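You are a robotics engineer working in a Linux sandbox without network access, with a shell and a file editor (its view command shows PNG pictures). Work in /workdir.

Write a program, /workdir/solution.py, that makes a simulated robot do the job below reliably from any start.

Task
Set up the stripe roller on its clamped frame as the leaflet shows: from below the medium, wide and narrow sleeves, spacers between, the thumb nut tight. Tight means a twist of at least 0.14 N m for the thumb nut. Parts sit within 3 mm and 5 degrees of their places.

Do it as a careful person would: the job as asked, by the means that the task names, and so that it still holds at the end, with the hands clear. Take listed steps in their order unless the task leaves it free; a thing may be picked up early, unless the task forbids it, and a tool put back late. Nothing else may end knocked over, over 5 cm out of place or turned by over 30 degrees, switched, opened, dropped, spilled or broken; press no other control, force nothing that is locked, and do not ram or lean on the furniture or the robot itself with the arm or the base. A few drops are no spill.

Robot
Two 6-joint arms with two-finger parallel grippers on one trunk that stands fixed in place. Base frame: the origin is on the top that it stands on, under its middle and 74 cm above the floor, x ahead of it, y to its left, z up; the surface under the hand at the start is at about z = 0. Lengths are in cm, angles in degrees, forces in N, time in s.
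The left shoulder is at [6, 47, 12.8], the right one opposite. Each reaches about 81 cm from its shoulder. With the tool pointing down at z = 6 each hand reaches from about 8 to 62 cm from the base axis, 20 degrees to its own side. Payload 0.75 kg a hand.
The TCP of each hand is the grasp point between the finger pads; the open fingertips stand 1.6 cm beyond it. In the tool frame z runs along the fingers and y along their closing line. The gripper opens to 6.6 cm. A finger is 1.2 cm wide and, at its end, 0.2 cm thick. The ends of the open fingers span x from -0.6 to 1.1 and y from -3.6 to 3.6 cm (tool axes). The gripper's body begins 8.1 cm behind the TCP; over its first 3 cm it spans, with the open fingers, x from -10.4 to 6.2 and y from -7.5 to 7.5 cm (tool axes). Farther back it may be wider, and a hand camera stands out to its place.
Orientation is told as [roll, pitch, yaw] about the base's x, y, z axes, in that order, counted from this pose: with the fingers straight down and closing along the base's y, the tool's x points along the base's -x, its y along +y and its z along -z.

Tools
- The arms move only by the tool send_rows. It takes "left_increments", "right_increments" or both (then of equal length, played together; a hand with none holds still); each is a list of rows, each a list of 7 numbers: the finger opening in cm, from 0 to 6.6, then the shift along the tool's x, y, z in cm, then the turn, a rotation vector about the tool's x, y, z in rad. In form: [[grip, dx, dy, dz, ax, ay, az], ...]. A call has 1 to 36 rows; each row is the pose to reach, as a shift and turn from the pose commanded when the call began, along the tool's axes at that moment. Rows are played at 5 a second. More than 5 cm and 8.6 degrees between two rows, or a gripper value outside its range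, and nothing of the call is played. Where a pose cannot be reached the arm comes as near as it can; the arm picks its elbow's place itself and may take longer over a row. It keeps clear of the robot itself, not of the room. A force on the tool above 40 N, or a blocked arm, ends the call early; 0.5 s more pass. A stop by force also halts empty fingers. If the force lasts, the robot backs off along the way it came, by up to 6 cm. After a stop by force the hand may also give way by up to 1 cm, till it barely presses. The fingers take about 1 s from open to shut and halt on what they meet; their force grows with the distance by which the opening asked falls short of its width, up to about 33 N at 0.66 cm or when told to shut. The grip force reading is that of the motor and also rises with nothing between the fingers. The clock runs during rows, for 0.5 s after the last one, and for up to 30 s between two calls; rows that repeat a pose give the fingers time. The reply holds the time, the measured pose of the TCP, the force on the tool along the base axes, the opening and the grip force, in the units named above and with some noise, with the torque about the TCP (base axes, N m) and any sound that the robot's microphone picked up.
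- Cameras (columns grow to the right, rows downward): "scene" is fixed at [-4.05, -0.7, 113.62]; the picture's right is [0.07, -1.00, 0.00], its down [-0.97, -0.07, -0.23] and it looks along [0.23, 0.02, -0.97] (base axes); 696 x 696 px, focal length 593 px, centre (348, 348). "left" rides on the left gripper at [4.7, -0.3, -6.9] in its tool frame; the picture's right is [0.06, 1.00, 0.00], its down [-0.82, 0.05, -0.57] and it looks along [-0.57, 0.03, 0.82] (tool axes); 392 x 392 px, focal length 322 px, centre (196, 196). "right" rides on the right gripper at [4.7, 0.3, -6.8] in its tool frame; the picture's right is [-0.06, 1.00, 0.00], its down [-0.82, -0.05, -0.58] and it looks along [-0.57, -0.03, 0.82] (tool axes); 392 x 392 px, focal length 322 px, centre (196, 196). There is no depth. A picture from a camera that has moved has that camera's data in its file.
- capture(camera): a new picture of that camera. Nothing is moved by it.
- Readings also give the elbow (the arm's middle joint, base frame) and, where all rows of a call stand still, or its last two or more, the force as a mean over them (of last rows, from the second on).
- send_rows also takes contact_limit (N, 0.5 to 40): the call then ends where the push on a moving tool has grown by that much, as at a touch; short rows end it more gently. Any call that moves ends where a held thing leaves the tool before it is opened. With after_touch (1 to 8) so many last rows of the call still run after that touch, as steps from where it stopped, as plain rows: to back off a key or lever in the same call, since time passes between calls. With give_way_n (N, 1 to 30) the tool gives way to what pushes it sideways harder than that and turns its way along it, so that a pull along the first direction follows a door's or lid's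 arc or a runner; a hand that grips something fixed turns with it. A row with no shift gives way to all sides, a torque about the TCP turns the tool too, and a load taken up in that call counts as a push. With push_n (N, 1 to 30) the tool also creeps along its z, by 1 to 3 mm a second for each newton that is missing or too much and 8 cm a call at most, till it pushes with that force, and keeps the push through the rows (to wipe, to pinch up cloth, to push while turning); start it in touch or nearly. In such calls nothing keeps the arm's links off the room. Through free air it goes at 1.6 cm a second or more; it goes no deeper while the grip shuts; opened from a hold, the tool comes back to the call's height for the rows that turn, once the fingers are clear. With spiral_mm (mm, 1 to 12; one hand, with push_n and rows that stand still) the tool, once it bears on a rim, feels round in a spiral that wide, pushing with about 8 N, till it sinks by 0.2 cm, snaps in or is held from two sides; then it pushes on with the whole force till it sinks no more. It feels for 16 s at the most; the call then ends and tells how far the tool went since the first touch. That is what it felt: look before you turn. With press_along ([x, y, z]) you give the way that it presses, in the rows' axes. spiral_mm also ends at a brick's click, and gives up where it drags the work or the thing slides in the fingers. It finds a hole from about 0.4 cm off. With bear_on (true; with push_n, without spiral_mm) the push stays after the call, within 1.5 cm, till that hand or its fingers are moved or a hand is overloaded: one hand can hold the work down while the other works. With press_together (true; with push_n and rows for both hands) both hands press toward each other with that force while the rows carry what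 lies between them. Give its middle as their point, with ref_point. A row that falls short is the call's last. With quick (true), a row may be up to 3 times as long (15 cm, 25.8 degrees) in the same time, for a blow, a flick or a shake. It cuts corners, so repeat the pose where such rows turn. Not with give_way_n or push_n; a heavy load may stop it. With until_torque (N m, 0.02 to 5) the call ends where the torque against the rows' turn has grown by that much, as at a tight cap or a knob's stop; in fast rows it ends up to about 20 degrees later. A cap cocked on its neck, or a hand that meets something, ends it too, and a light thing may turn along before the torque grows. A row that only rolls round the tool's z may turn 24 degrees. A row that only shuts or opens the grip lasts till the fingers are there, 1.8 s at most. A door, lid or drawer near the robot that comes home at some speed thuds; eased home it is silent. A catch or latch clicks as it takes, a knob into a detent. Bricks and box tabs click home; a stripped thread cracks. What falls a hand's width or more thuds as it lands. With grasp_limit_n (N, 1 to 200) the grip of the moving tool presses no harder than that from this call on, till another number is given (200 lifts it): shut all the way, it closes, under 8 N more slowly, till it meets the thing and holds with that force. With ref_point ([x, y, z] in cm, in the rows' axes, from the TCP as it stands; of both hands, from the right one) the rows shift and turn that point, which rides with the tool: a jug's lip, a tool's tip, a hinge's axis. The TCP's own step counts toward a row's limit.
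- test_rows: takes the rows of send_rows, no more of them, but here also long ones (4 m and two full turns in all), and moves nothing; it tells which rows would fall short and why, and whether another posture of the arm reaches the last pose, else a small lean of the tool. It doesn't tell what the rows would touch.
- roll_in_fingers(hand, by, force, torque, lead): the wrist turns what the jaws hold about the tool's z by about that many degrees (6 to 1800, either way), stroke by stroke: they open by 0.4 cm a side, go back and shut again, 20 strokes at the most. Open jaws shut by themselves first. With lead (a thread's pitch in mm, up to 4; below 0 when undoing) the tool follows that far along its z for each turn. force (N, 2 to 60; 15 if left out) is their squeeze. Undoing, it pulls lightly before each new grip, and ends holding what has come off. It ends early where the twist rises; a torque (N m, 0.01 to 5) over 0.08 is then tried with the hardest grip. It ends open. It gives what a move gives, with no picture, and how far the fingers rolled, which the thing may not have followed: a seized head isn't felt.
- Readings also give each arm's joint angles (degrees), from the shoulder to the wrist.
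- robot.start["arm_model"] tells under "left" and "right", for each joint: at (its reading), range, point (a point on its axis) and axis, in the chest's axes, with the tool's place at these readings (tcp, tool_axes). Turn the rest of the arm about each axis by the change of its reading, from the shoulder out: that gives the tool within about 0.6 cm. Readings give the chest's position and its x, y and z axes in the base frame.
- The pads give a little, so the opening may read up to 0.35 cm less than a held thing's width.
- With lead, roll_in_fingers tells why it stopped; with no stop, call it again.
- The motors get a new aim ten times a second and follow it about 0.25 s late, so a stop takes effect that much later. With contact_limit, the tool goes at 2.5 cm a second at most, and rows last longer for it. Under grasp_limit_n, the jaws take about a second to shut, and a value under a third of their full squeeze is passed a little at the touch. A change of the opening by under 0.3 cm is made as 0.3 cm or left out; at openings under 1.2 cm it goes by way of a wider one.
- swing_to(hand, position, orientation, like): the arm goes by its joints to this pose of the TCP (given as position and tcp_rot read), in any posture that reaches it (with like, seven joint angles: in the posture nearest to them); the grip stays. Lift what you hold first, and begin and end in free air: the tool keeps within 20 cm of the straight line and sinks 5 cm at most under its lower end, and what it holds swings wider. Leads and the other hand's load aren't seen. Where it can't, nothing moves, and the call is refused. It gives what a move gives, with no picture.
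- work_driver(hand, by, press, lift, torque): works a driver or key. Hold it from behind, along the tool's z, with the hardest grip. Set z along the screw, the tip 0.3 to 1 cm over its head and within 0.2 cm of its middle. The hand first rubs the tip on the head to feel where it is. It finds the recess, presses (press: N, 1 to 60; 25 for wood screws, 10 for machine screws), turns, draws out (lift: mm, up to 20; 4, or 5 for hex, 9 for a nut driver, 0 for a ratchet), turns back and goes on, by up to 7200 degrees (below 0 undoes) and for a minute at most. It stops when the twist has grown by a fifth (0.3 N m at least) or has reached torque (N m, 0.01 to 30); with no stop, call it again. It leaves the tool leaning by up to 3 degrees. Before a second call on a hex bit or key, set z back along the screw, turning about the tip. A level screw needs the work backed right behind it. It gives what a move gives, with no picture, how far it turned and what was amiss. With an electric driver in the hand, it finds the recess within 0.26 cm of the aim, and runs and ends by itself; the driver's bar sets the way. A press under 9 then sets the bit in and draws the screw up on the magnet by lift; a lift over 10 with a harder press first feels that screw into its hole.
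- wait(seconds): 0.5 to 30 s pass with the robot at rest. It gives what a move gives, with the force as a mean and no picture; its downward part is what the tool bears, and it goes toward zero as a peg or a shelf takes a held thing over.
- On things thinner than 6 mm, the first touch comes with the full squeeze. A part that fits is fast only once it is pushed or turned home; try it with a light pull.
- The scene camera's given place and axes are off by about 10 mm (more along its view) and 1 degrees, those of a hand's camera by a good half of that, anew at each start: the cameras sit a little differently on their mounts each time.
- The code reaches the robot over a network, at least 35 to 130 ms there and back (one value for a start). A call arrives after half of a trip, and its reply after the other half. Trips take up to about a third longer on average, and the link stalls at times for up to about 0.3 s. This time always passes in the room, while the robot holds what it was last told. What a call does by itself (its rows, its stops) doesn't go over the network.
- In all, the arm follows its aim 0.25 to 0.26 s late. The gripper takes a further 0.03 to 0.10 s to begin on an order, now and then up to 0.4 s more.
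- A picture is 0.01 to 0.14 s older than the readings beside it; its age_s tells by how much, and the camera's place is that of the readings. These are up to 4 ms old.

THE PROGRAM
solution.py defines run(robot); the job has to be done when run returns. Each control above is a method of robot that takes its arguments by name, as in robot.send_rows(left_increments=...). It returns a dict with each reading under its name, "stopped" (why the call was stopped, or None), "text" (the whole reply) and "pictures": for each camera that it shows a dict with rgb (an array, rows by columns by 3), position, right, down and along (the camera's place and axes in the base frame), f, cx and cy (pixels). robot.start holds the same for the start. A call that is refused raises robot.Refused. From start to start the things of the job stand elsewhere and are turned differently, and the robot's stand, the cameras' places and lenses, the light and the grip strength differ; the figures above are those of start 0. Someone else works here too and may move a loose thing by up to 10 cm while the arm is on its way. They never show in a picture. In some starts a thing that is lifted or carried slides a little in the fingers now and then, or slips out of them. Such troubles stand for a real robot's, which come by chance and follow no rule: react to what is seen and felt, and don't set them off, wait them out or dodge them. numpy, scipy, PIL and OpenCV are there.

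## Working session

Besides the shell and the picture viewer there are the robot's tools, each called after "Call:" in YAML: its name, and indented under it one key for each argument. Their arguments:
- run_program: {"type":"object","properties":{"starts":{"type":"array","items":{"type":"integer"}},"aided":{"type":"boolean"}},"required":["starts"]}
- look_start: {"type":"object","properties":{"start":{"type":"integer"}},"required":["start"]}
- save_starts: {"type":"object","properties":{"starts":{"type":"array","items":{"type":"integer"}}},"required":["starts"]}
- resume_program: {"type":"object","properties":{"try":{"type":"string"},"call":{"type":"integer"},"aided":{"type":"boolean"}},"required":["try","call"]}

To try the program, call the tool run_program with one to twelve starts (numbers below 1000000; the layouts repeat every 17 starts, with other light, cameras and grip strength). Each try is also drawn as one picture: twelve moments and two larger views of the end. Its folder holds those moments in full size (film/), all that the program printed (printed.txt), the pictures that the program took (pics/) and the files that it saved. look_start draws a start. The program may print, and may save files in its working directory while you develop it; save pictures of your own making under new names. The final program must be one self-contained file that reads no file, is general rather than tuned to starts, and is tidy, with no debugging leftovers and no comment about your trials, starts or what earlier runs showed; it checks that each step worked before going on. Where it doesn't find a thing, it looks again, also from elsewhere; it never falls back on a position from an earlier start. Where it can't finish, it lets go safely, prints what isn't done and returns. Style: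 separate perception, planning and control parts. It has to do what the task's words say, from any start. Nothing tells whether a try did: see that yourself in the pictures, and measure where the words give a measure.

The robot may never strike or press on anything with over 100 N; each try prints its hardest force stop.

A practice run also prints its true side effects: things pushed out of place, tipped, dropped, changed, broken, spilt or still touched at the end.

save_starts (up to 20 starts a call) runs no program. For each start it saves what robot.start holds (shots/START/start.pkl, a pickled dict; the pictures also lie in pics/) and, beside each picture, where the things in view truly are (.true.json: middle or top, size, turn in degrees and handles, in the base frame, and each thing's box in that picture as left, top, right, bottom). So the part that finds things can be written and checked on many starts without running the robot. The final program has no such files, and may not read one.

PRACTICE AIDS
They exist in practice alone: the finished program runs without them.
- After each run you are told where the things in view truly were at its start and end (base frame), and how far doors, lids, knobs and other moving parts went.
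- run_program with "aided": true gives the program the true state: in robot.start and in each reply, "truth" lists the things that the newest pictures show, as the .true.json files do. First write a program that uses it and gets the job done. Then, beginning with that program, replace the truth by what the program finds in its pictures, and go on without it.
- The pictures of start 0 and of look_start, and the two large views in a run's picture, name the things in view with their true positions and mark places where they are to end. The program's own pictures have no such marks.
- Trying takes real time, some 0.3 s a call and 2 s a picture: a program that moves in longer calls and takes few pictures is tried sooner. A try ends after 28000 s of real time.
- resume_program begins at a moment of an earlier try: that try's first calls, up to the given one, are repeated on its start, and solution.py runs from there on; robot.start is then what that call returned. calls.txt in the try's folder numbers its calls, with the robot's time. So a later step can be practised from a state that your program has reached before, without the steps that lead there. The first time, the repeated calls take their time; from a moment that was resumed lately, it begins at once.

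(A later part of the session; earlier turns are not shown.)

Call:
run_program:
  starts: [16,0,2,5,13,6,8,10]
  aided: true

```text
start 16: the program ran to its end; ended at 1369 s after 743 calls; force stops 0; side effects: none; picture: runs/026_start16/film.png
truly, at the start (base frame, cm): grey end cap middle [21.3, 5.5, 1.1], turned -177.0 degrees; orange end cap middle [13.7, -4.7, 1.1], turned -143.0 degrees; core tube middle [45.0, -19.0, 6.0], turned 63.0 degrees; medium roller sleeve middle [22.2, 24.3, 1.3], turned -115.0 degrees; blue spacer middle [27.2, -28.9, 1.2], turned -161.0 degrees; wide roller sleeve middle [31.4, 21.4, 2.1], turned 130.0 degrees; green spacer middle [9.9, -30.0, 0.7], turned -61.0 degrees; narrow roller sleeve middle [24.2, 34.6, 0.7], turned -117.0 degrees; thumb nut middle [30.2, 13.6, 0.8], turned -97.0 degrees; red tester pot middle [22.5, 70.0, 1.5], turned -85.0 degrees; blue tester pot middle [12.5, 71.0, 1.5], turned -110.0 degrees
truly, at the end (base frame, cm): grey end cap middle [30.5, -2.0, 5.3], turned 165.0 degrees; orange end cap middle [30.5, -2.0, 17.0], turned -115.0 degrees; core tube middle [30.5, -2.1, 11.1], turned 102.0 degrees; medium roller sleeve middle [30.5, -2.0, 6.4], turned -167.0 degrees; blue spacer middle [30.5, -2.1, 8.8], turned -140.0 degrees; wide roller sleeve middle [30.5, -2.1, 12.1], turned -109.0 degrees; green spacer middle [30.5, -2.1, 14.9], turned 174.0 degrees; narrow roller sleeve middle [24.2, 34.6, 0.7], turned -117.0 degrees; thumb nut middle [30.5, -2.0, 18.9], turned -140.0 degrees; leaflet middle [52.2, 14.8, 13.3], turned -84.0 degrees; red tester pot middle [22.5, 70.0, 1.5], turned -85.0 degrees; right window middle [76.2, 55.3, 53.7], turned to 0.0 degrees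 (shut 0.0, open 40.0)
truly, parts that move: right window turns from 0 (shut) to 40 (open) degrees: 0 at the start, 0 to 0 on the way, 0 at the end
[12] Trying again: the right hand's camera does not find the frame
[38]    SOUND[38] ['heard: thud']
[40] >DROP grey end cap from [20.  6. 12.] [([21.3, 5.5, 1.1], 0)]
[42] Trying again: injected
[48] >search_rod grey end cap None truth [([21.3, 5.5, 1.1], 0)]
[53] >search_table grey end cap (array([20.53,  4.19,  0.08]), array([-0.  ,  0.03,  1.  ])) truth [([21.3, 5.5, 1.1], 0)]
[156] Trying again: injected seat doubt core tube
[163] >search_rod core tube (array([30.2 , -2.35,  5.49]), array([-0.  , -0.01,  1.  ])) truth [([30.6, -2.0, 11.1], 0)]
[244] >PERCH blue spacer from [29. -1. 17.] [([31.0, -1.7, 17.6], 23)]
[246] Trying again: injected
[253] >search_rod blue spacer (array([30.26, -2.08, 16.67]), array([0.35, 0.17, 0.92])) truth [([31.0, -1.7, 17.6], 23)]
[308]    SOUND[308] ['heard: thud']
[310] >DROP wide sleeve from [29. -1. 22.] [([33.6, 4.6, 2.8], 161)]
[311] Trying again: injected
[317] >search_rod wide sleeve None truth [([33.6, 4.6, 2.8], 161)]
[365] >search_table wide sleeve (array([23.43, 34.97,  0.25]), array([-0.1 ,  0.01,  1.  ])) truth [([33.6, 4.6, 2.8], 161)]
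[370] Trying again: what was taken for the wide sleeve is the narrow sleeve
[376] >search_rod wide sleeve None truth [([33.6, 4.6, 2.8], 161)]
[424] >search_table wide sleeve (array([20.78, 35.13,  0.23]), array([ 0.08, -0.03,  1.  ])) truth [([33.6, 4.6, 2.8], 161)]
[429] Trying again: what was taken for the wide sleeve is the narrow sleeve
[435] >search_rod wide sleeve None truth [([33.6, 4.6, 2.8], 161)]
[438] >search_table wide sleeve (array([32.72,  4.34,  0.87]), array([0.  , 0.34, 0.94])) truth [([33.6, 4.6, 2.8], 161)]
[495] Trying again: the right arm was stopped: stopped in row 3 (right hand): the held thing left the tool; the commanded pose is now the measured one
[501] >search_rod green spacer None truth [([9.2, -29.7, 0.7], 0)]
[504] >search_table green spacer (array([  9.66, -29.03,   0.25]), array([-0.11,  0.05,  0.99])) truth [([9.2, -29.7, 0.7], 0)]
[548] >search_rod narrow sleeve (array([30.11, -2.75, 14.72]), array([-0.05, -0.02,  1.  ])) truth [([24.2, 34.6, 0.7], 0)]
[680] Trying again: injected nut trouble
[687] >search_rod thumb nut (array([30.41, -2.18, 18.29]), array([-0.  ,  0.02,  1.  ])) truth [([30.5, -2.0, 19.1], 0)]
[741] Done: all parts are on the rod and the thumb nut is tight.
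[743] END calls 743 real 1121

start 0: the program ran to its end; ended at 1556 s after 711 calls; force stops 0; side effects: none; picture: runs/026_start0/film.png
truly, at the start (base frame, cm): grey end cap middle [40.5, -6.0, 1.1], turned -124.0 degrees; orange end cap middle [39.2, -27.5, 1.1], turned -131.0 degrees; core tube middle [14.9, -20.5, 6.0], turned -80.0 degrees; medium roller sleeve middle [21.6, 13.5, 1.3], turned -122.0 degrees; blue spacer middle [22.4, -22.5, 1.2], turned 130.0 degrees; wide roller sleeve middle [33.5, 20.6, 2.1], turned 56.0 degrees; green spacer middle [19.4, -30.0, 0.7], turned -73.0 degrees; narrow roller sleeve middle [30.0, 32.1, 0.7], turned -69.0 degrees; thumb nut middle [35.5, 10.9, 0.8], turned 143.0 degrees; leaflet middle [51.8, 21.4, 13.3], turned -85.0 degrees; red tester pot middle [22.5, 70.0, 1.5], turned -85.0 degrees; right window middle [76.2, 55.3, 53.7], turned to 0.0 degrees (shut 0.0, open 40.0)
truly, at the end (base frame, cm): orange end cap middle [39.2, -27.5, 1.1], turned -131.0 degrees; core tube middle [30.5, -2.0, 11.1], turned -65.0 degrees; medium roller sleeve middle [30.5, -1.9, 6.3], turned 150.0 degrees; wide roller sleeve middle [30.5, -2.0, 12.1], turned -132.0 degrees; green spacer middle [30.6, -2.0, 14.9], turned -143.0 degrees; narrow roller sleeve middle [31.2, -1.9, 17.2], turned -71.0 degrees; thumb nut middle [35.5, 10.8, 0.8], turned 144.0 degrees; leaflet middle [51.8, 21.4, 13.3], turned -85.0 degrees; red tester pot middle [22.5, 70.0, 1.5], turned -85.0 degrees
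truly, parts that move: right window turns from 0 (shut) to 40 (open) degrees: 0 at the start, 0 to 0 on the way, 0 at the end
[146] Trying again: the medium sleeve is not where it was
[166]    SOUND[166] ['heard: thud']
[168] >DROP medium sleeve from [27. 11. 21.] [([26.7, 13.0, 1.3], 0)]
[169] Trying again: injected
[175] >search_rod medium sleeve None truth [([26.7, 13.0, 1.3], 0)]
[178] >search_table medium sleeve (array([26.02, 12.06,  0.06]), array([-0.02,  0.01,  1.  ])) truth [([26.7, 13.0, 1.3], 0)]
[298]    SOUND[298] ['heard: thud']
[300] >DROP wide sleeve from [33.  8. 22.] [([31.0, 15.6, 2.8], 90)]
[301] Trying again: injected
[307] >search_rod wide sleeve None truth [([31.0, 15.6, 2.8], 90)]
[310] >search_table wide sleeve (array([31.92, 13.33,  2.87]), array([-0.68,  0.73, -0.03])) truth [([31.0, 15.6, 2.8], 90)]
[393] Trying again: injected seat doubt green spacer
[400] >search_rod green spacer (array([29.94, -2.2 , 14.3 ]), array([-0.  ,  0.01,  1.  ])) truth [([30.6, -2.0, 14.9], 0)]
[433] >PERCH narrow sleeve from [30. -3. 17.] [([31.2, -1.9, 17.2], 31)]
[435] Trying again: injected
[442] >search_rod narrow sleeve None truth [([31.2, -1.9, 17.2], 31)]
[490] >search_table narrow sleeve (array([36.16,  7.54,  2.74]), array([0.97, 0.23, 0.05])) truth [([31.2, -1.9, 17.2], 31)]
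[491] Trying again: no hand can take the narrow sleeve from where it is
[496] >search_rod narrow sleeve None truth [([31.2, -1.9, 17.2], 31)]
[545] >search_table narrow sleeve (array([36.35,  8.62,  2.72]), array([0.95, 0.3 , 0.1 ])) truth [([31.2, -1.9, 17.2], 31)]
[546] Trying again: no hand can take the narrow sleeve from where it is
[551] >search_rod narrow sleeve None truth [([31.2, -1.9, 17.2], 31)]
[600] >search_table narrow sleeve (array([36.57,  8.51,  2.72]), array([0.96, 0.26, 0.09])) truth [([31.2, -1.9, 17.2], 31)]
[601] Trying again: no hand can take the narrow sleeve from where it is
[606] >search_rod narrow sleeve None truth [([31.2, -1.9, 17.2], 31)]
[655] >search_table narrow sleeve (array([36.67,  8.35,  2.71]), array([0.96, 0.27, 0.11])) truth [([31.2, -1.9, 17.2], 31)]
[656] Trying again: no hand can take the narrow sleeve from where it is
[661] >search_rod narrow sleeve None truth [([31.2, -1.9, 17.2], 31)]
[710] >search_table narrow sleeve (array([36.5 ,  8.37,  2.72]), array([0.96, 0.25, 0.09])) truth [([31.2, -1.9, 17.2], 31)]
[711] Not done: no hand can take the narrow sleeve from where it is. Still to be fitted: narrow sleeve, orange end cap, thumb nut.
[711] END calls 711 real 1472

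start 2: the program ran to its end; ended at 701 s after 397 calls; force stops 0; side effects: none; picture: runs/026_start2/film.png
truly, at the start (base frame, cm): grey end cap middle [31.6, 30.6, 1.1], turned 178.0 degrees; orange end cap middle [47.3, -13.5, 1.1], turned 17.0 degrees; core tube middle [27.0, -32.1, 6.0], turned -84.0 degrees; medium roller sleeve middle [25.2, 20.9, 1.3], turned 91.0 degrees; blue spacer middle [18.1, -12.6, 1.2], turned 151.0 degrees; wide roller sleeve middle [28.5, 11.2, 2.1], turned 171.0 degrees; green spacer middle [39.3, -41.4, 0.7], turned 25.0 degrees; narrow roller sleeve middle [36.3, 42.2, 0.7], turned 55.0 degrees; thumb nut middle [27.5, 1.8, 0.8], turned -63.0 degrees; leaflet middle [52.8, 23.6, 13.3], turned -91.0 degrees
truly, at the end (base frame, cm): grey end cap middle [35.5, -2.0, 5.3], turned -176.0 degrees; orange end cap middle [68.1, -15.9, 1.1], turned 12.0 degrees; core tube middle [35.5, -2.0, 11.1], turned -93.0 degrees; medium roller sleeve middle [35.6, -2.0, 6.3], turned 61.0 degrees; blue spacer middle [35.5, -2.0, 8.8], turned 169.0 degrees; wide roller sleeve middle [35.5, -2.0, 12.1], turned 144.0 degrees; green spacer middle [35.5, -2.0, 14.9], turned 53.0 degrees; narrow roller sleeve middle [35.5, -1.9, 16.3], turned -39.0 degrees; thumb nut middle [27.4, 1.8, 0.8], turned -64.0 degrees; leaflet middle [52.8, 23.6, 13.3], turned -91.0 degrees
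[59] Trying again: injected seat doubt grey end cap
[66] >search_rod grey end cap (array([35.17, -2.12,  4.56]), array([-0.01, -0.01,  1.  ])) truth [([35.5, -2.0, 5.3], 0)]
[144]    SOUND[144] ['heard: thud']
[145] >PERCH medium sleeve from [35. -2. 17.] [([35.4, -2.1, 6.4], 0)]
[147] Trying again: injected
[154] >search_rod medium sleeve (array([35.08, -2.14,  5.32]), array([-0.  , -0.01,  1.  ])) truth [([35.4, -2.1, 6.4], 0)]
[210]    SOUND[210] ['heard: thud']
[212] >DROP wide sleeve from [35. -3. 22.] [([31.0, 1.5, 3.1], 30)]
[213] Trying again: injected
[219] >search_rod wide sleeve None truth [([31.0, 1.5, 3.1], 30)]
[222] >search_table wide sleeve (array([30.7 ,  0.39,  1.3 ]), array([-0.38,  0.33,  0.86])) truth [([31.0, 1.5, 3.1], 30)]
[348]    SOUND[348] ['heard: thud']
[350] >DROP orange end cap from [44. -7. 21.] [([68.1, -15.9, 1.1], 0)]
[351] Trying again: injected
[357] >search_rod orange end cap None truth [([68.1, -15.9, 1.1], 0)]
[360] >search_table orange end cap (array([ 68.31, -15.64,   0.01]), array([-0.01, -0.  ,  1.  ])) truth [([68.1, -15.9, 1.1], 0)]
[361] Trying again: no hand can take the orange end cap from where it is
[366] >search_rod orange end cap None truth [([68.1, -15.9, 1.1], 0)]
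[369] >search_table orange end cap (array([ 68.34, -15.59,   0.02]), array([-0.02, -0.  ,  1.  ])) truth [([68.1, -15.9, 1.1], 0)]
[370] Trying again: no hand can take the orange end cap from where it is
[375] >search_rod orange end cap None truth [([68.1, -15.9, 1.1], 0)]
[378] >search_table orange end cap (array([ 68.36, -15.48,   0.02]), array([-0.02, -0.  ,  1.  ])) truth [([68.1, -15.9, 1.1], 0)]
[379] Trying again: no hand can take the orange end cap from where it is
[384] >search_rod orange end cap None truth [([68.1, -15.9, 1.1], 0)]
[387] >search_table orange end cap (array([ 68.33, -15.47,   0.01]), array([-0.01, -0.  ,  1.  ])) truth [([68.1, -15.9, 1.1], 0)]
[388] Trying again: no hand can take the orange end cap from where it is
[393] >search_rod orange end cap None truth [([68.1, -15.9, 1.1], 0)]
[396] >search_table orange end cap (array([ 68.43, -15.38,   0.02]), array([-0.02, -0.01,  1.  ])) truth [([68.1, -15.9, 1.1], 0)]
[397] Not done: no hand can take the orange end cap from where it is. Still to be fitted: orange end cap, thumb nut.
[397] END calls 397 real 638

start 5: the program ran to its end; ended at 986 s after 558 calls; force stops 0; side effects: none; picture: runs/026_start5/film.png
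truly, at the start (base frame, cm): grey end cap middle [16.9, 8.2, 1.1], turned 59.0 degrees; orange end cap middle [11.9, -0.1, 1.1], turned -61.0 degrees; core tube middle [36.0, -23.7, 6.0], turned 80.0 degrees; medium roller sleeve middle [14.7, 16.6, 1.3], turned -78.0 degrees; blue spacer middle [11.1, -8.0, 1.2], turned 72.0 degrees; wide roller sleeve middle [28.5, 22.1, 2.1], turned -95.0 degrees; green spacer middle [22.0, -26.2, 0.7], turned 117.0 degrees; narrow roller sleeve middle [18.7, 32.4, 0.7], turned -171.0 degrees; thumb nut middle [27.3, 6.1, 0.8], turned 154.0 degrees; leaflet middle [43.3, 12.9, 13.3], turned -91.0 degrees; right window middle [71.2, 55.3, 53.7], turned to 0.0 degrees (shut 0.0, open 40.0)
truly, at the end (base frame, cm): grey end cap middle [25.5, -2.0, 5.3], turned 94.0 degrees; orange end cap middle [25.5, -2.0, 17.0], turned -24.0 degrees; medium roller sleeve middle [25.4, -2.0, 6.3], turned -180.0 degrees; blue spacer middle [25.5, -2.1, 8.8], turned 87.0 degrees; wide roller sleeve middle [25.5, -2.0, 12.1], turned -147.0 degrees; green spacer middle [25.5, -2.0, 14.9], turned 90.0 degrees; narrow roller sleeve middle [25.5, -2.0, 16.3], turned -91.0 degrees; thumb nut middle [25.5, -2.0, 18.9], turned 113.0 degrees; leaflet middle [43.3, 12.9, 13.3], turned -91.0 degrees; right window middle [71.2, 55.3, 53.7], turned to 0.0 degrees (shut 0.0, open 40.0)
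truly, parts that move: right window turns from 0 (shut) to 40 (open) degrees: 0 at the start, 0 to 0 on the way, 0 at the end
[103] >PERCH core tube from [25. -2.  6.] [([25.5, -2.0, 11.1], 0)]
[105] Trying again: injected
[112] >search_rod core tube (array([24.73, -1.71,  5.46]), array([-0.01, -0.  ,  1.  ])) truth [([25.5, -2.0, 11.1], 0)]
[128]    SOUND[128] ['heard: thud']
[130] >DROP medium sleeve from [25. -2. 22.] [([21.3, 11.8, 1.3], 0)]
[131] Trying again: injected
[137] >search_rod medium sleeve None truth [([21.3, 11.8, 1.3], 0)]
[140] >search_table medium sleeve (array([21.14, 11.56,  0.02]), array([-0.,  0.,  1.])) truth [([21.3, 11.8, 1.3], 0)]
[272] Trying again: injected seat doubt wide sleeve
[279] >search_rod wide sleeve (array([24.86, -1.31, 10.19]), array([-0.01,  0.01,  1.  ])) truth [([25.5, -2.0, 12.1], 0)]
[435]    SOUND[435] ['heard: thud']
[437] >DROP thumb nut from [ 10. -12.  14.] [([10.2, -11.9, 0.8], 0)]
[439] Trying again: injected
[445] >search_rod thumb nut None truth [([10.2, -11.9, 0.8], 0)]
[448] >search_table thumb nut (array([ 10.2 , -11.68,   0.04]), array([ 0.  , -0.03,  1.  ])) truth [([10.2, -11.9, 0.8], 0)]
[501] Trying again: injected nut trouble
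[508] >search_rod thumb nut (array([24.94, -1.68, 18.48]), array([-0.  ,  0.03,  1.  ])) truth [([25.5, -2.0, 19.2], 0)]
[556] Done: all parts are on the rod and the thumb nut is tight.
[558] END calls 558 real 866

start 13: the program ran to its end; ended at 1439 s after 985 calls; force stops 0; side effects: none; picture: runs/026_start13/film.png
truly, at the start (base frame, cm): grey end cap middle [20.5, -3.8, 1.1], turned -1.0 degrees; orange end cap middle [43.7, -15.4, 1.1], turned -66.0 degrees; core tube middle [6.9, -25.2, 6.0], turned 167.0 degrees; medium roller sleeve middle [21.8, 17.2, 1.3], turned 88.0 degrees; blue spacer middle [25.4, -22.4, 1.2], turned -130.0 degrees; wide roller sleeve middle [42.6, 16.0, 2.1], turned -123.0 degrees; green spacer middle [39.3, -39.4, 0.7], turned -109.0 degrees; narrow roller sleeve middle [27.1, 32.0, 0.7], turned 166.0 degrees; thumb nut middle [27.0, -6.2, 0.8], turned -117.0 degrees; red tester pot middle [27.5, 65.0, 1.5], turned -85.0 degrees; blue tester pot middle [17.5, 66.0, 1.5], turned -110.0 degrees
truly, at the end (base frame, cm): 
truly, parts that move: green mailer right inner wall turns from 90 (shut) to 0 (open) degrees: -0 at the start, -0 to -0 on the way, -0 at the end
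[175] Trying again: injected seat doubt medium sleeve
[182] >search_rod medium sleeve (array([35.72, -6.51,  5.27]), array([ 0.  , -0.01,  1.  ])) truth [([35.5, -6.9, 6.4], 0)]
[207] >PERCH blue spacer from [36. -7. 17.] [([35.9, -6.8, 17.6], 21)]
[209] Trying again: injected
[216] >search_rod blue spacer (array([35.84, -6.47, 16.73]), array([0.27, 0.02, 0.96])) truth [([35.9, -6.8, 17.6], 21)]
[318]    SOUND[318] ['heard: thud']
[320] >DROP green spacer from [ 41. -22.  19.] [([44.9, -28.0, 0.7], 180)]
[321] Trying again: injected
[327] >search_rod green spacer None truth [([44.9, -28.0, 0.7], 180)]
[330] >search_table green spacer (array([ 44.74, -28.15,   0.05]), array([-0.02,  0.01,  1.  ])) truth [([44.9, -28.0, 0.7], 180)]
[491] >DROP thumb nut from [22. -1. 22.] [([21.2, -0.7, 0.8], 180)]
[492] Trying again: injected
[498] >search_rod thumb nut None truth [([21.2, -0.7, 0.8], 180)]
[501] >search_table thumb nut (array([21.28, -0.66,  0.07]), array([-0.04, -0.04,  1.  ])) truth [([21.2, -0.7, 0.8], 180)]
[613] Trying again: the thumb nut does not take the thread
[619] >search_rod thumb nut None truth [([18.4, 0.0, 0.8], 180)]
[622] >search_table thumb nut (array([19.38,  0.35,  0.06]), array([-0.  ,  0.04,  1.  ])) truth [([18.4, 0.0, 0.8], 180)]
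[726] Trying again: the thumb nut does not take the thread
[732] >search_rod thumb nut None truth []
[735] >search_table thumb nut (array([19.27,  0.2 ,  0.03]), array([-0.01,  0.02,  1.  ])) truth []
[824] Trying again: the thumb nut does not take the thread
[830] >search_rod thumb nut None truth []
[833] >search_table thumb nut (array([19.22,  0.07,  0.05]), array([-0.02,  0.03,  1.  ])) truth []
[840] Trying again: the thumb nut is not where it was
[847] >search_rod thumb nut None truth [([9.9, -1.7, 0.8], 180)]
[850] >search_table thumb nut (array([ 9.95, -1.31,  0.07]), array([-0.  , -0.05,  1.  ])) truth [([9.9, -1.7, 0.8], 180)]
[984] Not done: the thumb nut does not take the thread. Still to be fitted: thumb nut.
[985] END calls 985 real 1288

start 6: the program ran to its end; ended at 887 s after 458 calls; force stops 0; side effects: none; picture: runs/026_start6/film.png
truly, at the start (base frame, cm): grey end cap middle [16.8, 28.6, 1.1], turned -28.0 degrees; orange end cap middle [25.6, 7.6, 1.1], turned -18.0 degrees; core tube middle [42.0, -14.8, 6.0], turned 162.0 degrees; medium roller sleeve middle [16.7, 17.7, 1.3], turned 13.0 degrees; blue spacer middle [26.7, -6.5, 1.2], turned 105.0 degrees; wide roller sleeve middle [37.5, 22.3, 2.1], turned 16.0 degrees; green spacer middle [20.5, -36.3, 0.7], turned -44.0 degrees; thumb nut middle [33.5, 4.1, 0.8], turned -16.0 degrees; leaflet middle [55.1, 13.7, 13.3], turned -85.0 degrees
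truly, at the end (base frame, cm): orange end cap middle [25.5, 7.4, 1.1], turned -19.0 degrees; core tube middle [35.5, -2.0, 11.1], turned -148.0 degrees; medium roller sleeve middle [35.6, -2.0, 6.4], turned 56.0 degrees; blue spacer middle [36.1, -1.6, 17.6], turned 132.0 degrees; wide roller sleeve middle [37.5, 22.3, 2.1], turned 16.0 degrees; green spacer middle [20.5, -36.3, 0.7], turned -44.0 degrees; narrow roller sleeve middle [29.1, 37.8, 0.7], turned -145.0 degrees; thumb nut middle [33.5, 4.1, 0.8], turned -16.0 degrees; leaflet middle [55.1, 13.7, 13.3], turned -85.0 degrees
[62] Trying again: injected seat doubt grey end cap
[69] >search_rod grey end cap (array([35.31, -1.64,  4.42]), array([-0.01, -0.  ,  1.  ])) truth [([35.5, -2.0, 5.3], 0)]
[141]    SOUND[141] ['heard: thud']
[143] >DROP medium sleeve from [25. 10. 15.] [([26.2, 12.5, 2.2], 25)]
[145] Trying again: injected
[151] >search_rod medium sleeve None truth [([26.2, 12.5, 2.2], 25)]
[156] >search_table medium sleeve (array([26.17, 12.28,  1.1 ]), array([0.11, 0.41, 0.9 ])) truth [([26.2, 12.5, 2.2], 25)]
[240] >PERCH blue spacer from [35. -1. 17.] [([36.1, -1.6, 17.6], 30)]
[242] Trying again: injected
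[249] >search_rod blue spacer None truth [([36.1, -1.6, 17.6], 30)]
[295] >search_table blue spacer None truth [([36.1, -1.6, 17.6], 30)]
[296] Trying again: the blue spacer is not to be seen
[301] >search_rod blue spacer (array([35.86, -0.98, 16.4 ]), array([ 0.25, -0.  ,  0.97])) truth [([36.1, -1.6, 17.6], 30)]
[309] Trying again: the blue spacer is not where it was
[315] >search_rod blue spacer None truth [([36.1, -1.6, 17.6], 30)]
[361] >search_table blue spacer None truth [([36.1, -1.6, 17.6], 30)]
[362] Trying again: the blue spacer is not to be seen
[367] >search_rod blue spacer None truth [([36.1, -1.6, 17.6], 30)]
[409] >search_table blue spacer None truth [([36.1, -1.6, 17.6], 30)]
[410] Trying again: the blue spacer is not to be seen
[415] >search_rod blue spacer None truth [([36.1, -1.6, 17.6], 30)]
[457] >search_table blue spacer None truth [([36.1, -1.6, 17.6], 30)]
[458] Not done: the blue spacer is not to be seen. Still to be fitted: blue spacer, wide sleeve, green spacer, narrow sleeve, orange end cap, thumb nut.
[458] END calls 458 real 707

start 8: the program ran to its end; ended at 245 s after 122 calls; force stops 0; side effects: none; picture: runs/026_start8/film.png
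truly, at the start (base frame, cm): grey end cap middle [13.0, 0.8, 1.1], turned 101.0 degrees; orange end cap middle [41.8, -30.0, 1.1], turned -53.0 degrees; core tube middle [36.6, -1.0, 6.0], turned 70.0 degrees; medium roller sleeve middle [31.9, 22.3, 1.3], turned -77.0 degrees; blue spacer middle [23.4, -24.3, 1.2], turned 146.0 degrees; wide roller sleeve middle [22.8, 12.3, 2.1], turned -60.0 degrees; green spacer middle [11.9, -31.3, 0.7], turned 127.0 degrees; narrow roller sleeve middle [19.7, 32.8, 0.7], turned 139.0 degrees; thumb nut middle [31.1, 13.7, 0.8], turned -141.0 degrees; leaflet middle [50.9, 28.5, 13.3], turned -97.0 degrees; red tester pot middle [22.5, 70.0, 1.5], turned -85.0 degrees; right window middle [76.2, 55.3, 53.7], turned to 0.0 degrees (shut 0.0, open 40.0)
truly, at the end (base frame, cm): grey end cap middle [30.5, -2.0, 5.3], turned 162.0 degrees; orange end cap middle [41.8, -30.0, 1.1], turned -53.0 degrees; core tube middle [43.6, 4.5, 1.6], turned -111.0 degrees; medium roller sleeve middle [31.9, 22.3, 1.3], turned -77.0 degrees; blue spacer middle [23.4, -24.3, 1.2], turned 146.0 degrees; wide roller sleeve middle [22.8, 12.3, 2.1], turned -60.0 degrees; green spacer middle [11.9, -31.3, 0.7], turned 127.0 degrees; narrow roller sleeve middle [19.7, 32.8, 0.7], turned 139.0 degrees; thumb nut middle [31.1, 13.7, 0.8], turned -141.0 degrees; leaflet middle [50.9, 28.5, 13.3], turned -97.0 degrees; red tester pot middle [22.5, 70.0, 1.5], turned -85.0 degrees; blue tester pot middle [12.5, 71.0, 1.5], turned -110.0 degrees
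truly, parts that move: right window turns from 0 (shut) to 40 (open) degrees: 0 at the start, 0 to 0 on the way, 0 at the end
[73]    SOUND[73] ['heard: thud']
[75] >DROP core tube from [32. -2. 21.] [([43.6, 4.5, 1.6], 90)]
[76] Trying again: injected
[82] >search_rod core tube None truth [([43.6, 4.5, 1.6], 90)]
[85] >search_table core tube (array([49.53,  2.91,  1.5 ]), array([-0.93,  0.36,  0.03])) truth [([43.6, 4.5, 1.6], 90)]
[86] Trying again: no hand can take the core tube from where it is
[91] >search_rod core tube None truth [([43.6, 4.5, 1.6], 90)]
[94] >search_table core tube (array([49.54,  3.  ,  1.5 ]), array([-0.93,  0.36,  0.04])) truth [([43.6, 4.5, 1.6], 90)]
[95] Trying again: no hand can take the core tube from where it is
[100] >search_rod core tube None truth [([43.6, 4.5, 1.6], 90)]
[103] >search_table core tube (array([49.56,  3.02,  1.5 ]), array([-0.93,  0.36,  0.04])) truth [([43.6, 4.5, 1.6], 90)]
[104] Trying again: no hand can take the core tube from where it is
[109] >search_rod core tube None truth [([43.6, 4.5, 1.6], 90)]
[112] >search_table core tube (array([49.61,  3.05,  1.5 ]), array([-0.93,  0.36,  0.04])) truth [([43.6, 4.5, 1.6], 90)]
[113] Trying again: no hand can take the core tube from where it is
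[118] >search_rod core tube None truth [([43.6, 4.5, 1.6], 90)]
[121] >search_table core tube (array([49.65,  3.04,  1.5 ]), array([-0.93,  0.36,  0.04])) truth [([43.6, 4.5, 1.6], 90)]
[122] Not done: no hand can take the core tube from where it is. Still to be fitted: core tube, medium sleeve, blue spacer, wide sleeve, green spacer, narrow sleeve, orange end cap, thumb nut.
[122] END calls 122 real 209

start 10: the program ran to its end; ended at 1088 s after 500 calls; force stops 0; side effects: none; picture: runs/026_start10/film.png
truly, at the start (base frame, cm): grey end cap middle [23.5, -5.8, 1.1], turned -140.0 degrees; orange end cap middle [29.0, -41.5, 1.1], turned 97.0 degrees; core tube middle [42.7, -30.1, 6.0], turned -121.0 degrees; medium roller sleeve middle [25.6, 11.4, 1.3], turned -113.0 degrees; blue spacer middle [28.0, -20.9, 1.2], turned -10.0 degrees; wide roller sleeve middle [35.8, 14.8, 2.1], turned -110.0 degrees; green spacer middle [18.7, -29.0, 0.7], turned -19.0 degrees; narrow roller sleeve middle [27.4, 30.3, 0.7], turned 78.0 degrees; thumb nut middle [31.1, 4.1, 0.8], turned -128.0 degrees; red tester pot middle [27.5, 65.0, 1.5], turned -85.0 degrees; blue tester pot middle [17.5, 66.0, 1.5], turned -110.0 degrees
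truly, at the end (base frame, cm): grey end cap middle [35.5, -7.0, 5.3], turned -154.0 degrees; orange end cap middle [29.0, -41.5, 1.1], turned 97.0 degrees; core tube middle [35.4, -7.1, 11.1], turned -41.0 degrees; medium roller sleeve middle [36.2, -7.1, 17.6], turned -139.0 degrees; blue spacer middle [28.0, -20.9, 1.2], turned -10.0 degrees; wide roller sleeve middle [35.8, 14.8, 2.1], turned -110.0 degrees; green spacer middle [18.7, -29.0, 0.7], turned -19.0 degrees; narrow roller sleeve middle [27.4, 30.3, 0.7], turned 78.0 degrees; thumb nut middle [31.1, 4.1, 0.8], turned -128.0 degrees; red tester pot middle [27.5, 65.0, 1.5], turned -85.0 degrees; blue tester pot middle [17.5, 66.0, 1.5], turned -110.0 degrees; leaflet middle [58.4, 11.2, 13.3], turned -99.0 degrees
[163] Trying again: injected seat doubt core tube
[170] >search_rod core tube (array([35.47, -7.02,  5.53]), array([-0.  , -0.01,  1.  ])) truth [([35.5, -7.1, 11.1], 0)]
[203] >PERCH medium sleeve from [36. -7. 17.] [([36.2, -7.1, 17.6], 30)]
[205] Trying again: injected
[212] >search_rod medium sleeve None truth [([36.2, -7.1, 17.6], 30)]
[256] >search_table medium sleeve (array([39.22,  3.4 ,  3.05]), array([ 0.97,  0.2 , -0.14])) truth [([36.2, -7.1, 17.6], 30)]
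[261] Trying again: the medium sleeve is not where it was
[267] >search_rod medium sleeve None truth [([36.2, -7.1, 17.6], 30)]
[315] >search_table medium sleeve (array([40.1 ,  4.7 ,  0.39]), array([-0.14,  0.06,  0.99])) truth [([36.2, -7.1, 17.6], 30)]
[320] Trying again: the medium sleeve is not where it was
[326] >search_rod medium sleeve None truth [([36.2, -7.1, 17.6], 30)]
[376] >search_table medium sleeve (array([39.94,  4.18,  0.83]), array([-0.14,  0.29,  0.95])) truth [([36.2, -7.1, 17.6], 30)]
[381] Trying again: the medium sleeve is not where it was
[387] >search_rod medium sleeve None truth [([36.2, -7.1, 17.6], 30)]
[435] >search_table medium sleeve (array([39.99,  3.79,  1.06]), array([-0.14,  0.39,  0.91])) truth [([36.2, -7.1, 17.6], 30)]
[440] Trying again: the medium sleeve is not where it was
[446] >search_rod medium sleeve None truth [([36.2, -7.1, 17.6], 30)]
[494] >search_table medium sleeve (array([40.08,  4.01,  0.74]), array([-0.14,  0.25,  0.96])) truth [([36.2, -7.1, 17.6], 30)]
[499] Not done: the medium sleeve is not where it was. Still to be fitted: medium sleeve, blue spacer, wide sleeve, green spacer, narrow sleeve, orange end cap, thumb nut.
[500] END calls 500 real 860
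```

```bash
cd /workdir/dev; ./lg 026_start16 5 24 130 | grep -E "fit|mount"; ./lg 026_start16 317 365 150 | grep fit;  ./lg 026_start16 540 549 150 | grep -E "fit|SEAT|room"; cat > fm.py <<'EOF'
import sys,glob,cv2,numpy as np,os
ims=[]
for a in sys.argv[1:]:
    r,ns=a.split(':'); have={int(os.path.basename(f).split('_')[0]):f for f in glob.glob('/workdir/runs/%s_start%s/fit/*.jpg'%tuple(r.split('.')))}
    for n in ns.split(','): ims.append(cv2.imread(have[min(have,key=lambda h:abs(h-int(n)))]))
cols=min(4,len(ims))
while len(ims)%cols: ims.append(ims[0]*0)
cv2.imwrite('/workdir/dev/s.png',np.vstack([np.hstack(ims[i:i+cols]) for i in range(0,len(ims),cols)]))
EOF
python3 fm.py 026.16:12,320,323,547 026.0:439,442 026.13:501,520
```

```text
 fit 006_left find_mount s0.87 c0.50 v0.88 d [-0.68 0.22 -0.04] tilt [18.8 -0.45] 1.8s
 mount left True [-0.66 -0.22 0.19] [-0.42 0.15 -0.07]
 fit 008_left sight_frame s0.55 c0.95 v1.00 d [ 1.78 -1.45 1.77] tilt [2.55 1.91] 0.5s
 fit 010_right find_mount s0.92 c0.50 v0.99 d [ 0.62 0.23 -0.35] tilt [19.37 -0.23] 1.1s
 mount right True [ 0.47 -0.24 -0.54] [-0.3 0.26 -0.29]
 fit 012_right sight_frame s0.32 c0.94 v0.76 d [ 3.57 2.13 -0.15] tilt [-2.11 0.1 ] 0.2s
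 fit 018_left find_mount s0.86 c0.50 v0.88 d [-0. -0. -0.02] tilt [20.27 -1.05] 0.8s
 mount left True [0. 0. 0.] [0. 0. 0.]
 fit 020_left sight_frame s0.60 c0.97 v1.00 d [ 1.2 -1.83 -0.13] tilt [2.46 1.82] 0.2s
 fit 022_right find_mount s0.94 c0.50 v0.99 d [-0. 0.01 0. ] tilt [21.65 0.53] 0.5s
 mount right True [ 0. -0.01 0. ] [-0.04 -0. -0.06]
 fit 024_right sight_frame s0.76 c0.93 v0.74 d [3.64 0.76 0.03] tilt [-4.87 2.68] 0.3s
 fit 317_right sight_frame s0.73 c0.73 v0.82 d [ 0.26 -0.02 -0.13] tilt [-0.28 0.29] 0.3s
 fit 317_right find_on_rod None 0.7s [([33.6, 4.6, 2.8], 161)]
 fit 320_left find_stray s0.53 c0.68 v0.61 (array([33.79, 5.8 , 0.6 ]), array([-0.23, 0. , 0.97])) 1.8s [([33.6, 4.6, 2.8], 161)]
 fit 323_right find_stray None 1.6s [([33.6, 4.6, 2.8], 161)]
 fit 326_left find_stray s0.48 c0.80 v0.60 (array([34.21, 3.63, 2.69]), array([-0.64, 0.76, 0.16])) 1.2s [([33.6, 4.6, 2.8], 161)]
 fit 329_right find_stray None 1.2s [([33.6, 4.6, 2.8], 161)]
 fit 332_left find_stray None 1.3s [([33.6, 4.6, 2.8], 161)]
 fit 335_right find_stray None 1.2s [([33.6, 4.6, 2.8], 161)]
 fit 337_right find_stray None 1.3s [([33.6, 4.6, 2.8], 161)]
 fit 340_left find_stray None 0.6s [([33.6, 4.6, 2.8], 161)]
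 fit 342_left find_stray s0.44 c0.52 v1.00 (array([23.43, 34.97, 0.25]), array([-0.1 , 0.01, 1. ])) 1.4s [([33.6, 4.6, 2.8], 161)]
 fit 345_right find_stray None 0.6s [([33.6, 4.6, 2.8], 161)]
 fit 348_left find_stray None 0.7s [([33.6, 4.6, 2.8], 161)]
 fit 350_left find_stray None 1.3s [([33.6, 4.6, 2.8], 161)]
 fit 353_right find_stray None 1.2s [([33.6, 4.6, 2.8], 161)]
 fit 355_right find_stray None 1.4s [([33.6, 4.6, 2.8], 161)]
 fit 358_left find_stray None 1.4s [([33.6, 4.6, 2.8], 161)]
 fit 360_left find_stray None 1.5s [([33.6, 4.6, 2.8], 161)]
 fit 363_right find_stray None 0.6s [([33.6, 4.6, 2.8], 161)]
 fit 365_right find_stray None 0.6s [([33.6, 4.6, 2.8], 161)]
 fit 541_right sight_frame s0.70 c0.77 v0.63 d [ 0.09 -0.12 -0.18] tilt [ 0.47 -0.1 ] 0.3s
 fit 541_right find_on_rod s0.82 c0.31 v1.00 (array([29.05, -0.93, 13.93]), array([0.01, 0.01, 1. ])) 0.2s [([30.5, -2.1, 14.9], 0)]
SEAT green spacer [-0.04 -0.06 0. ] [([30.5, -2.1, 14.9], 0)]
 room [30.27 -2.09 0. ] {'orange': [13.8, -4.8], 'thumb': [29.9, 13.4], 'narrow': [20.9, 35.1]}
 fit 546_left sight_frame s0.80 c0.88 v1.00 d [0.38 0.06 0.08] tilt [-0.36 -0.24] 0.4s
 fit 546_left find_on_rod None 0.2s [([24.2, 34.6, 0.7], 0)]
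SEAT narrow sleeve None [([24.2, 34.6, 0.7], 0)]
 fit 548_right sight_frame s0.73 c0.75 v0.85 d [ 0.04 0.19 -0.05] tilt [0.03 0.29] 0.4s
 fit 548_right find_on_rod s0.56 c0.20 v1.00 (array([29.06, -1.31, 14.49]), array([-0.05, -0.01, 1. ])) 0.2s [([24.2, 34.6, 0.7], 0)]
SEAT narrow sleeve [-0.16 -0.66 -0.95] [([24.2, 34.6, 0.7], 0)]
```

View /workdir/dev/s.png

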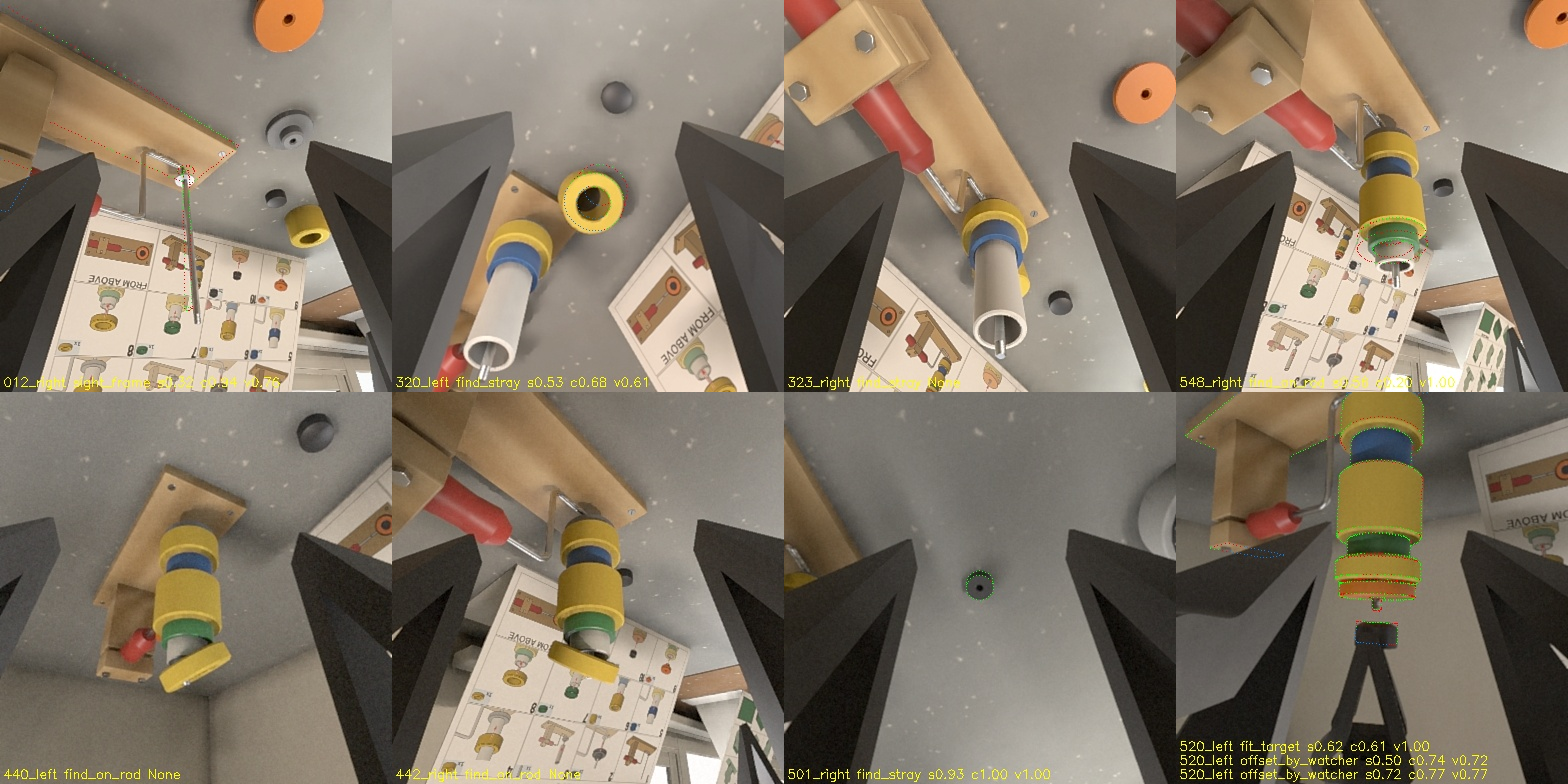

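```bash
cd /workdir/dev; ls; wc -l src/*; cat build.py
```

```text
__pycache__
a.txt
b.txt
base0.py
build.py
cal1.py
cal2.py
cal3.py
cal4.py
cal5.py
cams0.pkl
col.py
crop.py
dbg.py
dims.py
e.py
ed.py
ex1.py
ex2.py
ex3.py
fit0.py
fit1.py
fm.py
fs.py
leaf.png
lg
lint.py
load.py
m0.png
m1.png
m1.py
m2.py
m3.py
m4.py
m5.py
m6.py
mont.py
mounts.pkl
n1.py
n2.py
resume.py
s.png
s1.png
sheet.py
sol.py
src
src_024
t1.py
t10.py
t2.py
t3.py
t4.py
t5.py
t6.py
t7.py
t8.py
t9.py
viz.py
zoom.py
  114 src/10_geometry.py
  121 src/20_things.py
  403 src/30_vision.py
  200 src/40_survey.py
  504 src/50_planning.py
  233 src/60_arm.py
  567 src/70_job.py
 2142 total
import glob,sys
src=''.join(open(f).read() for f in sorted(glob.glob('/workdir/dev/src/*.py'))).rstrip()+'\n'
open('/workdir/dev/sol.py','w').write(src)
if len(sys.argv)>1:
    extra=''.join(open('/workdir/dev/'+f).read() for f in sys.argv[1:] if f!='final')
    open('/workdir/solution.py','w').write(src+extra)
```

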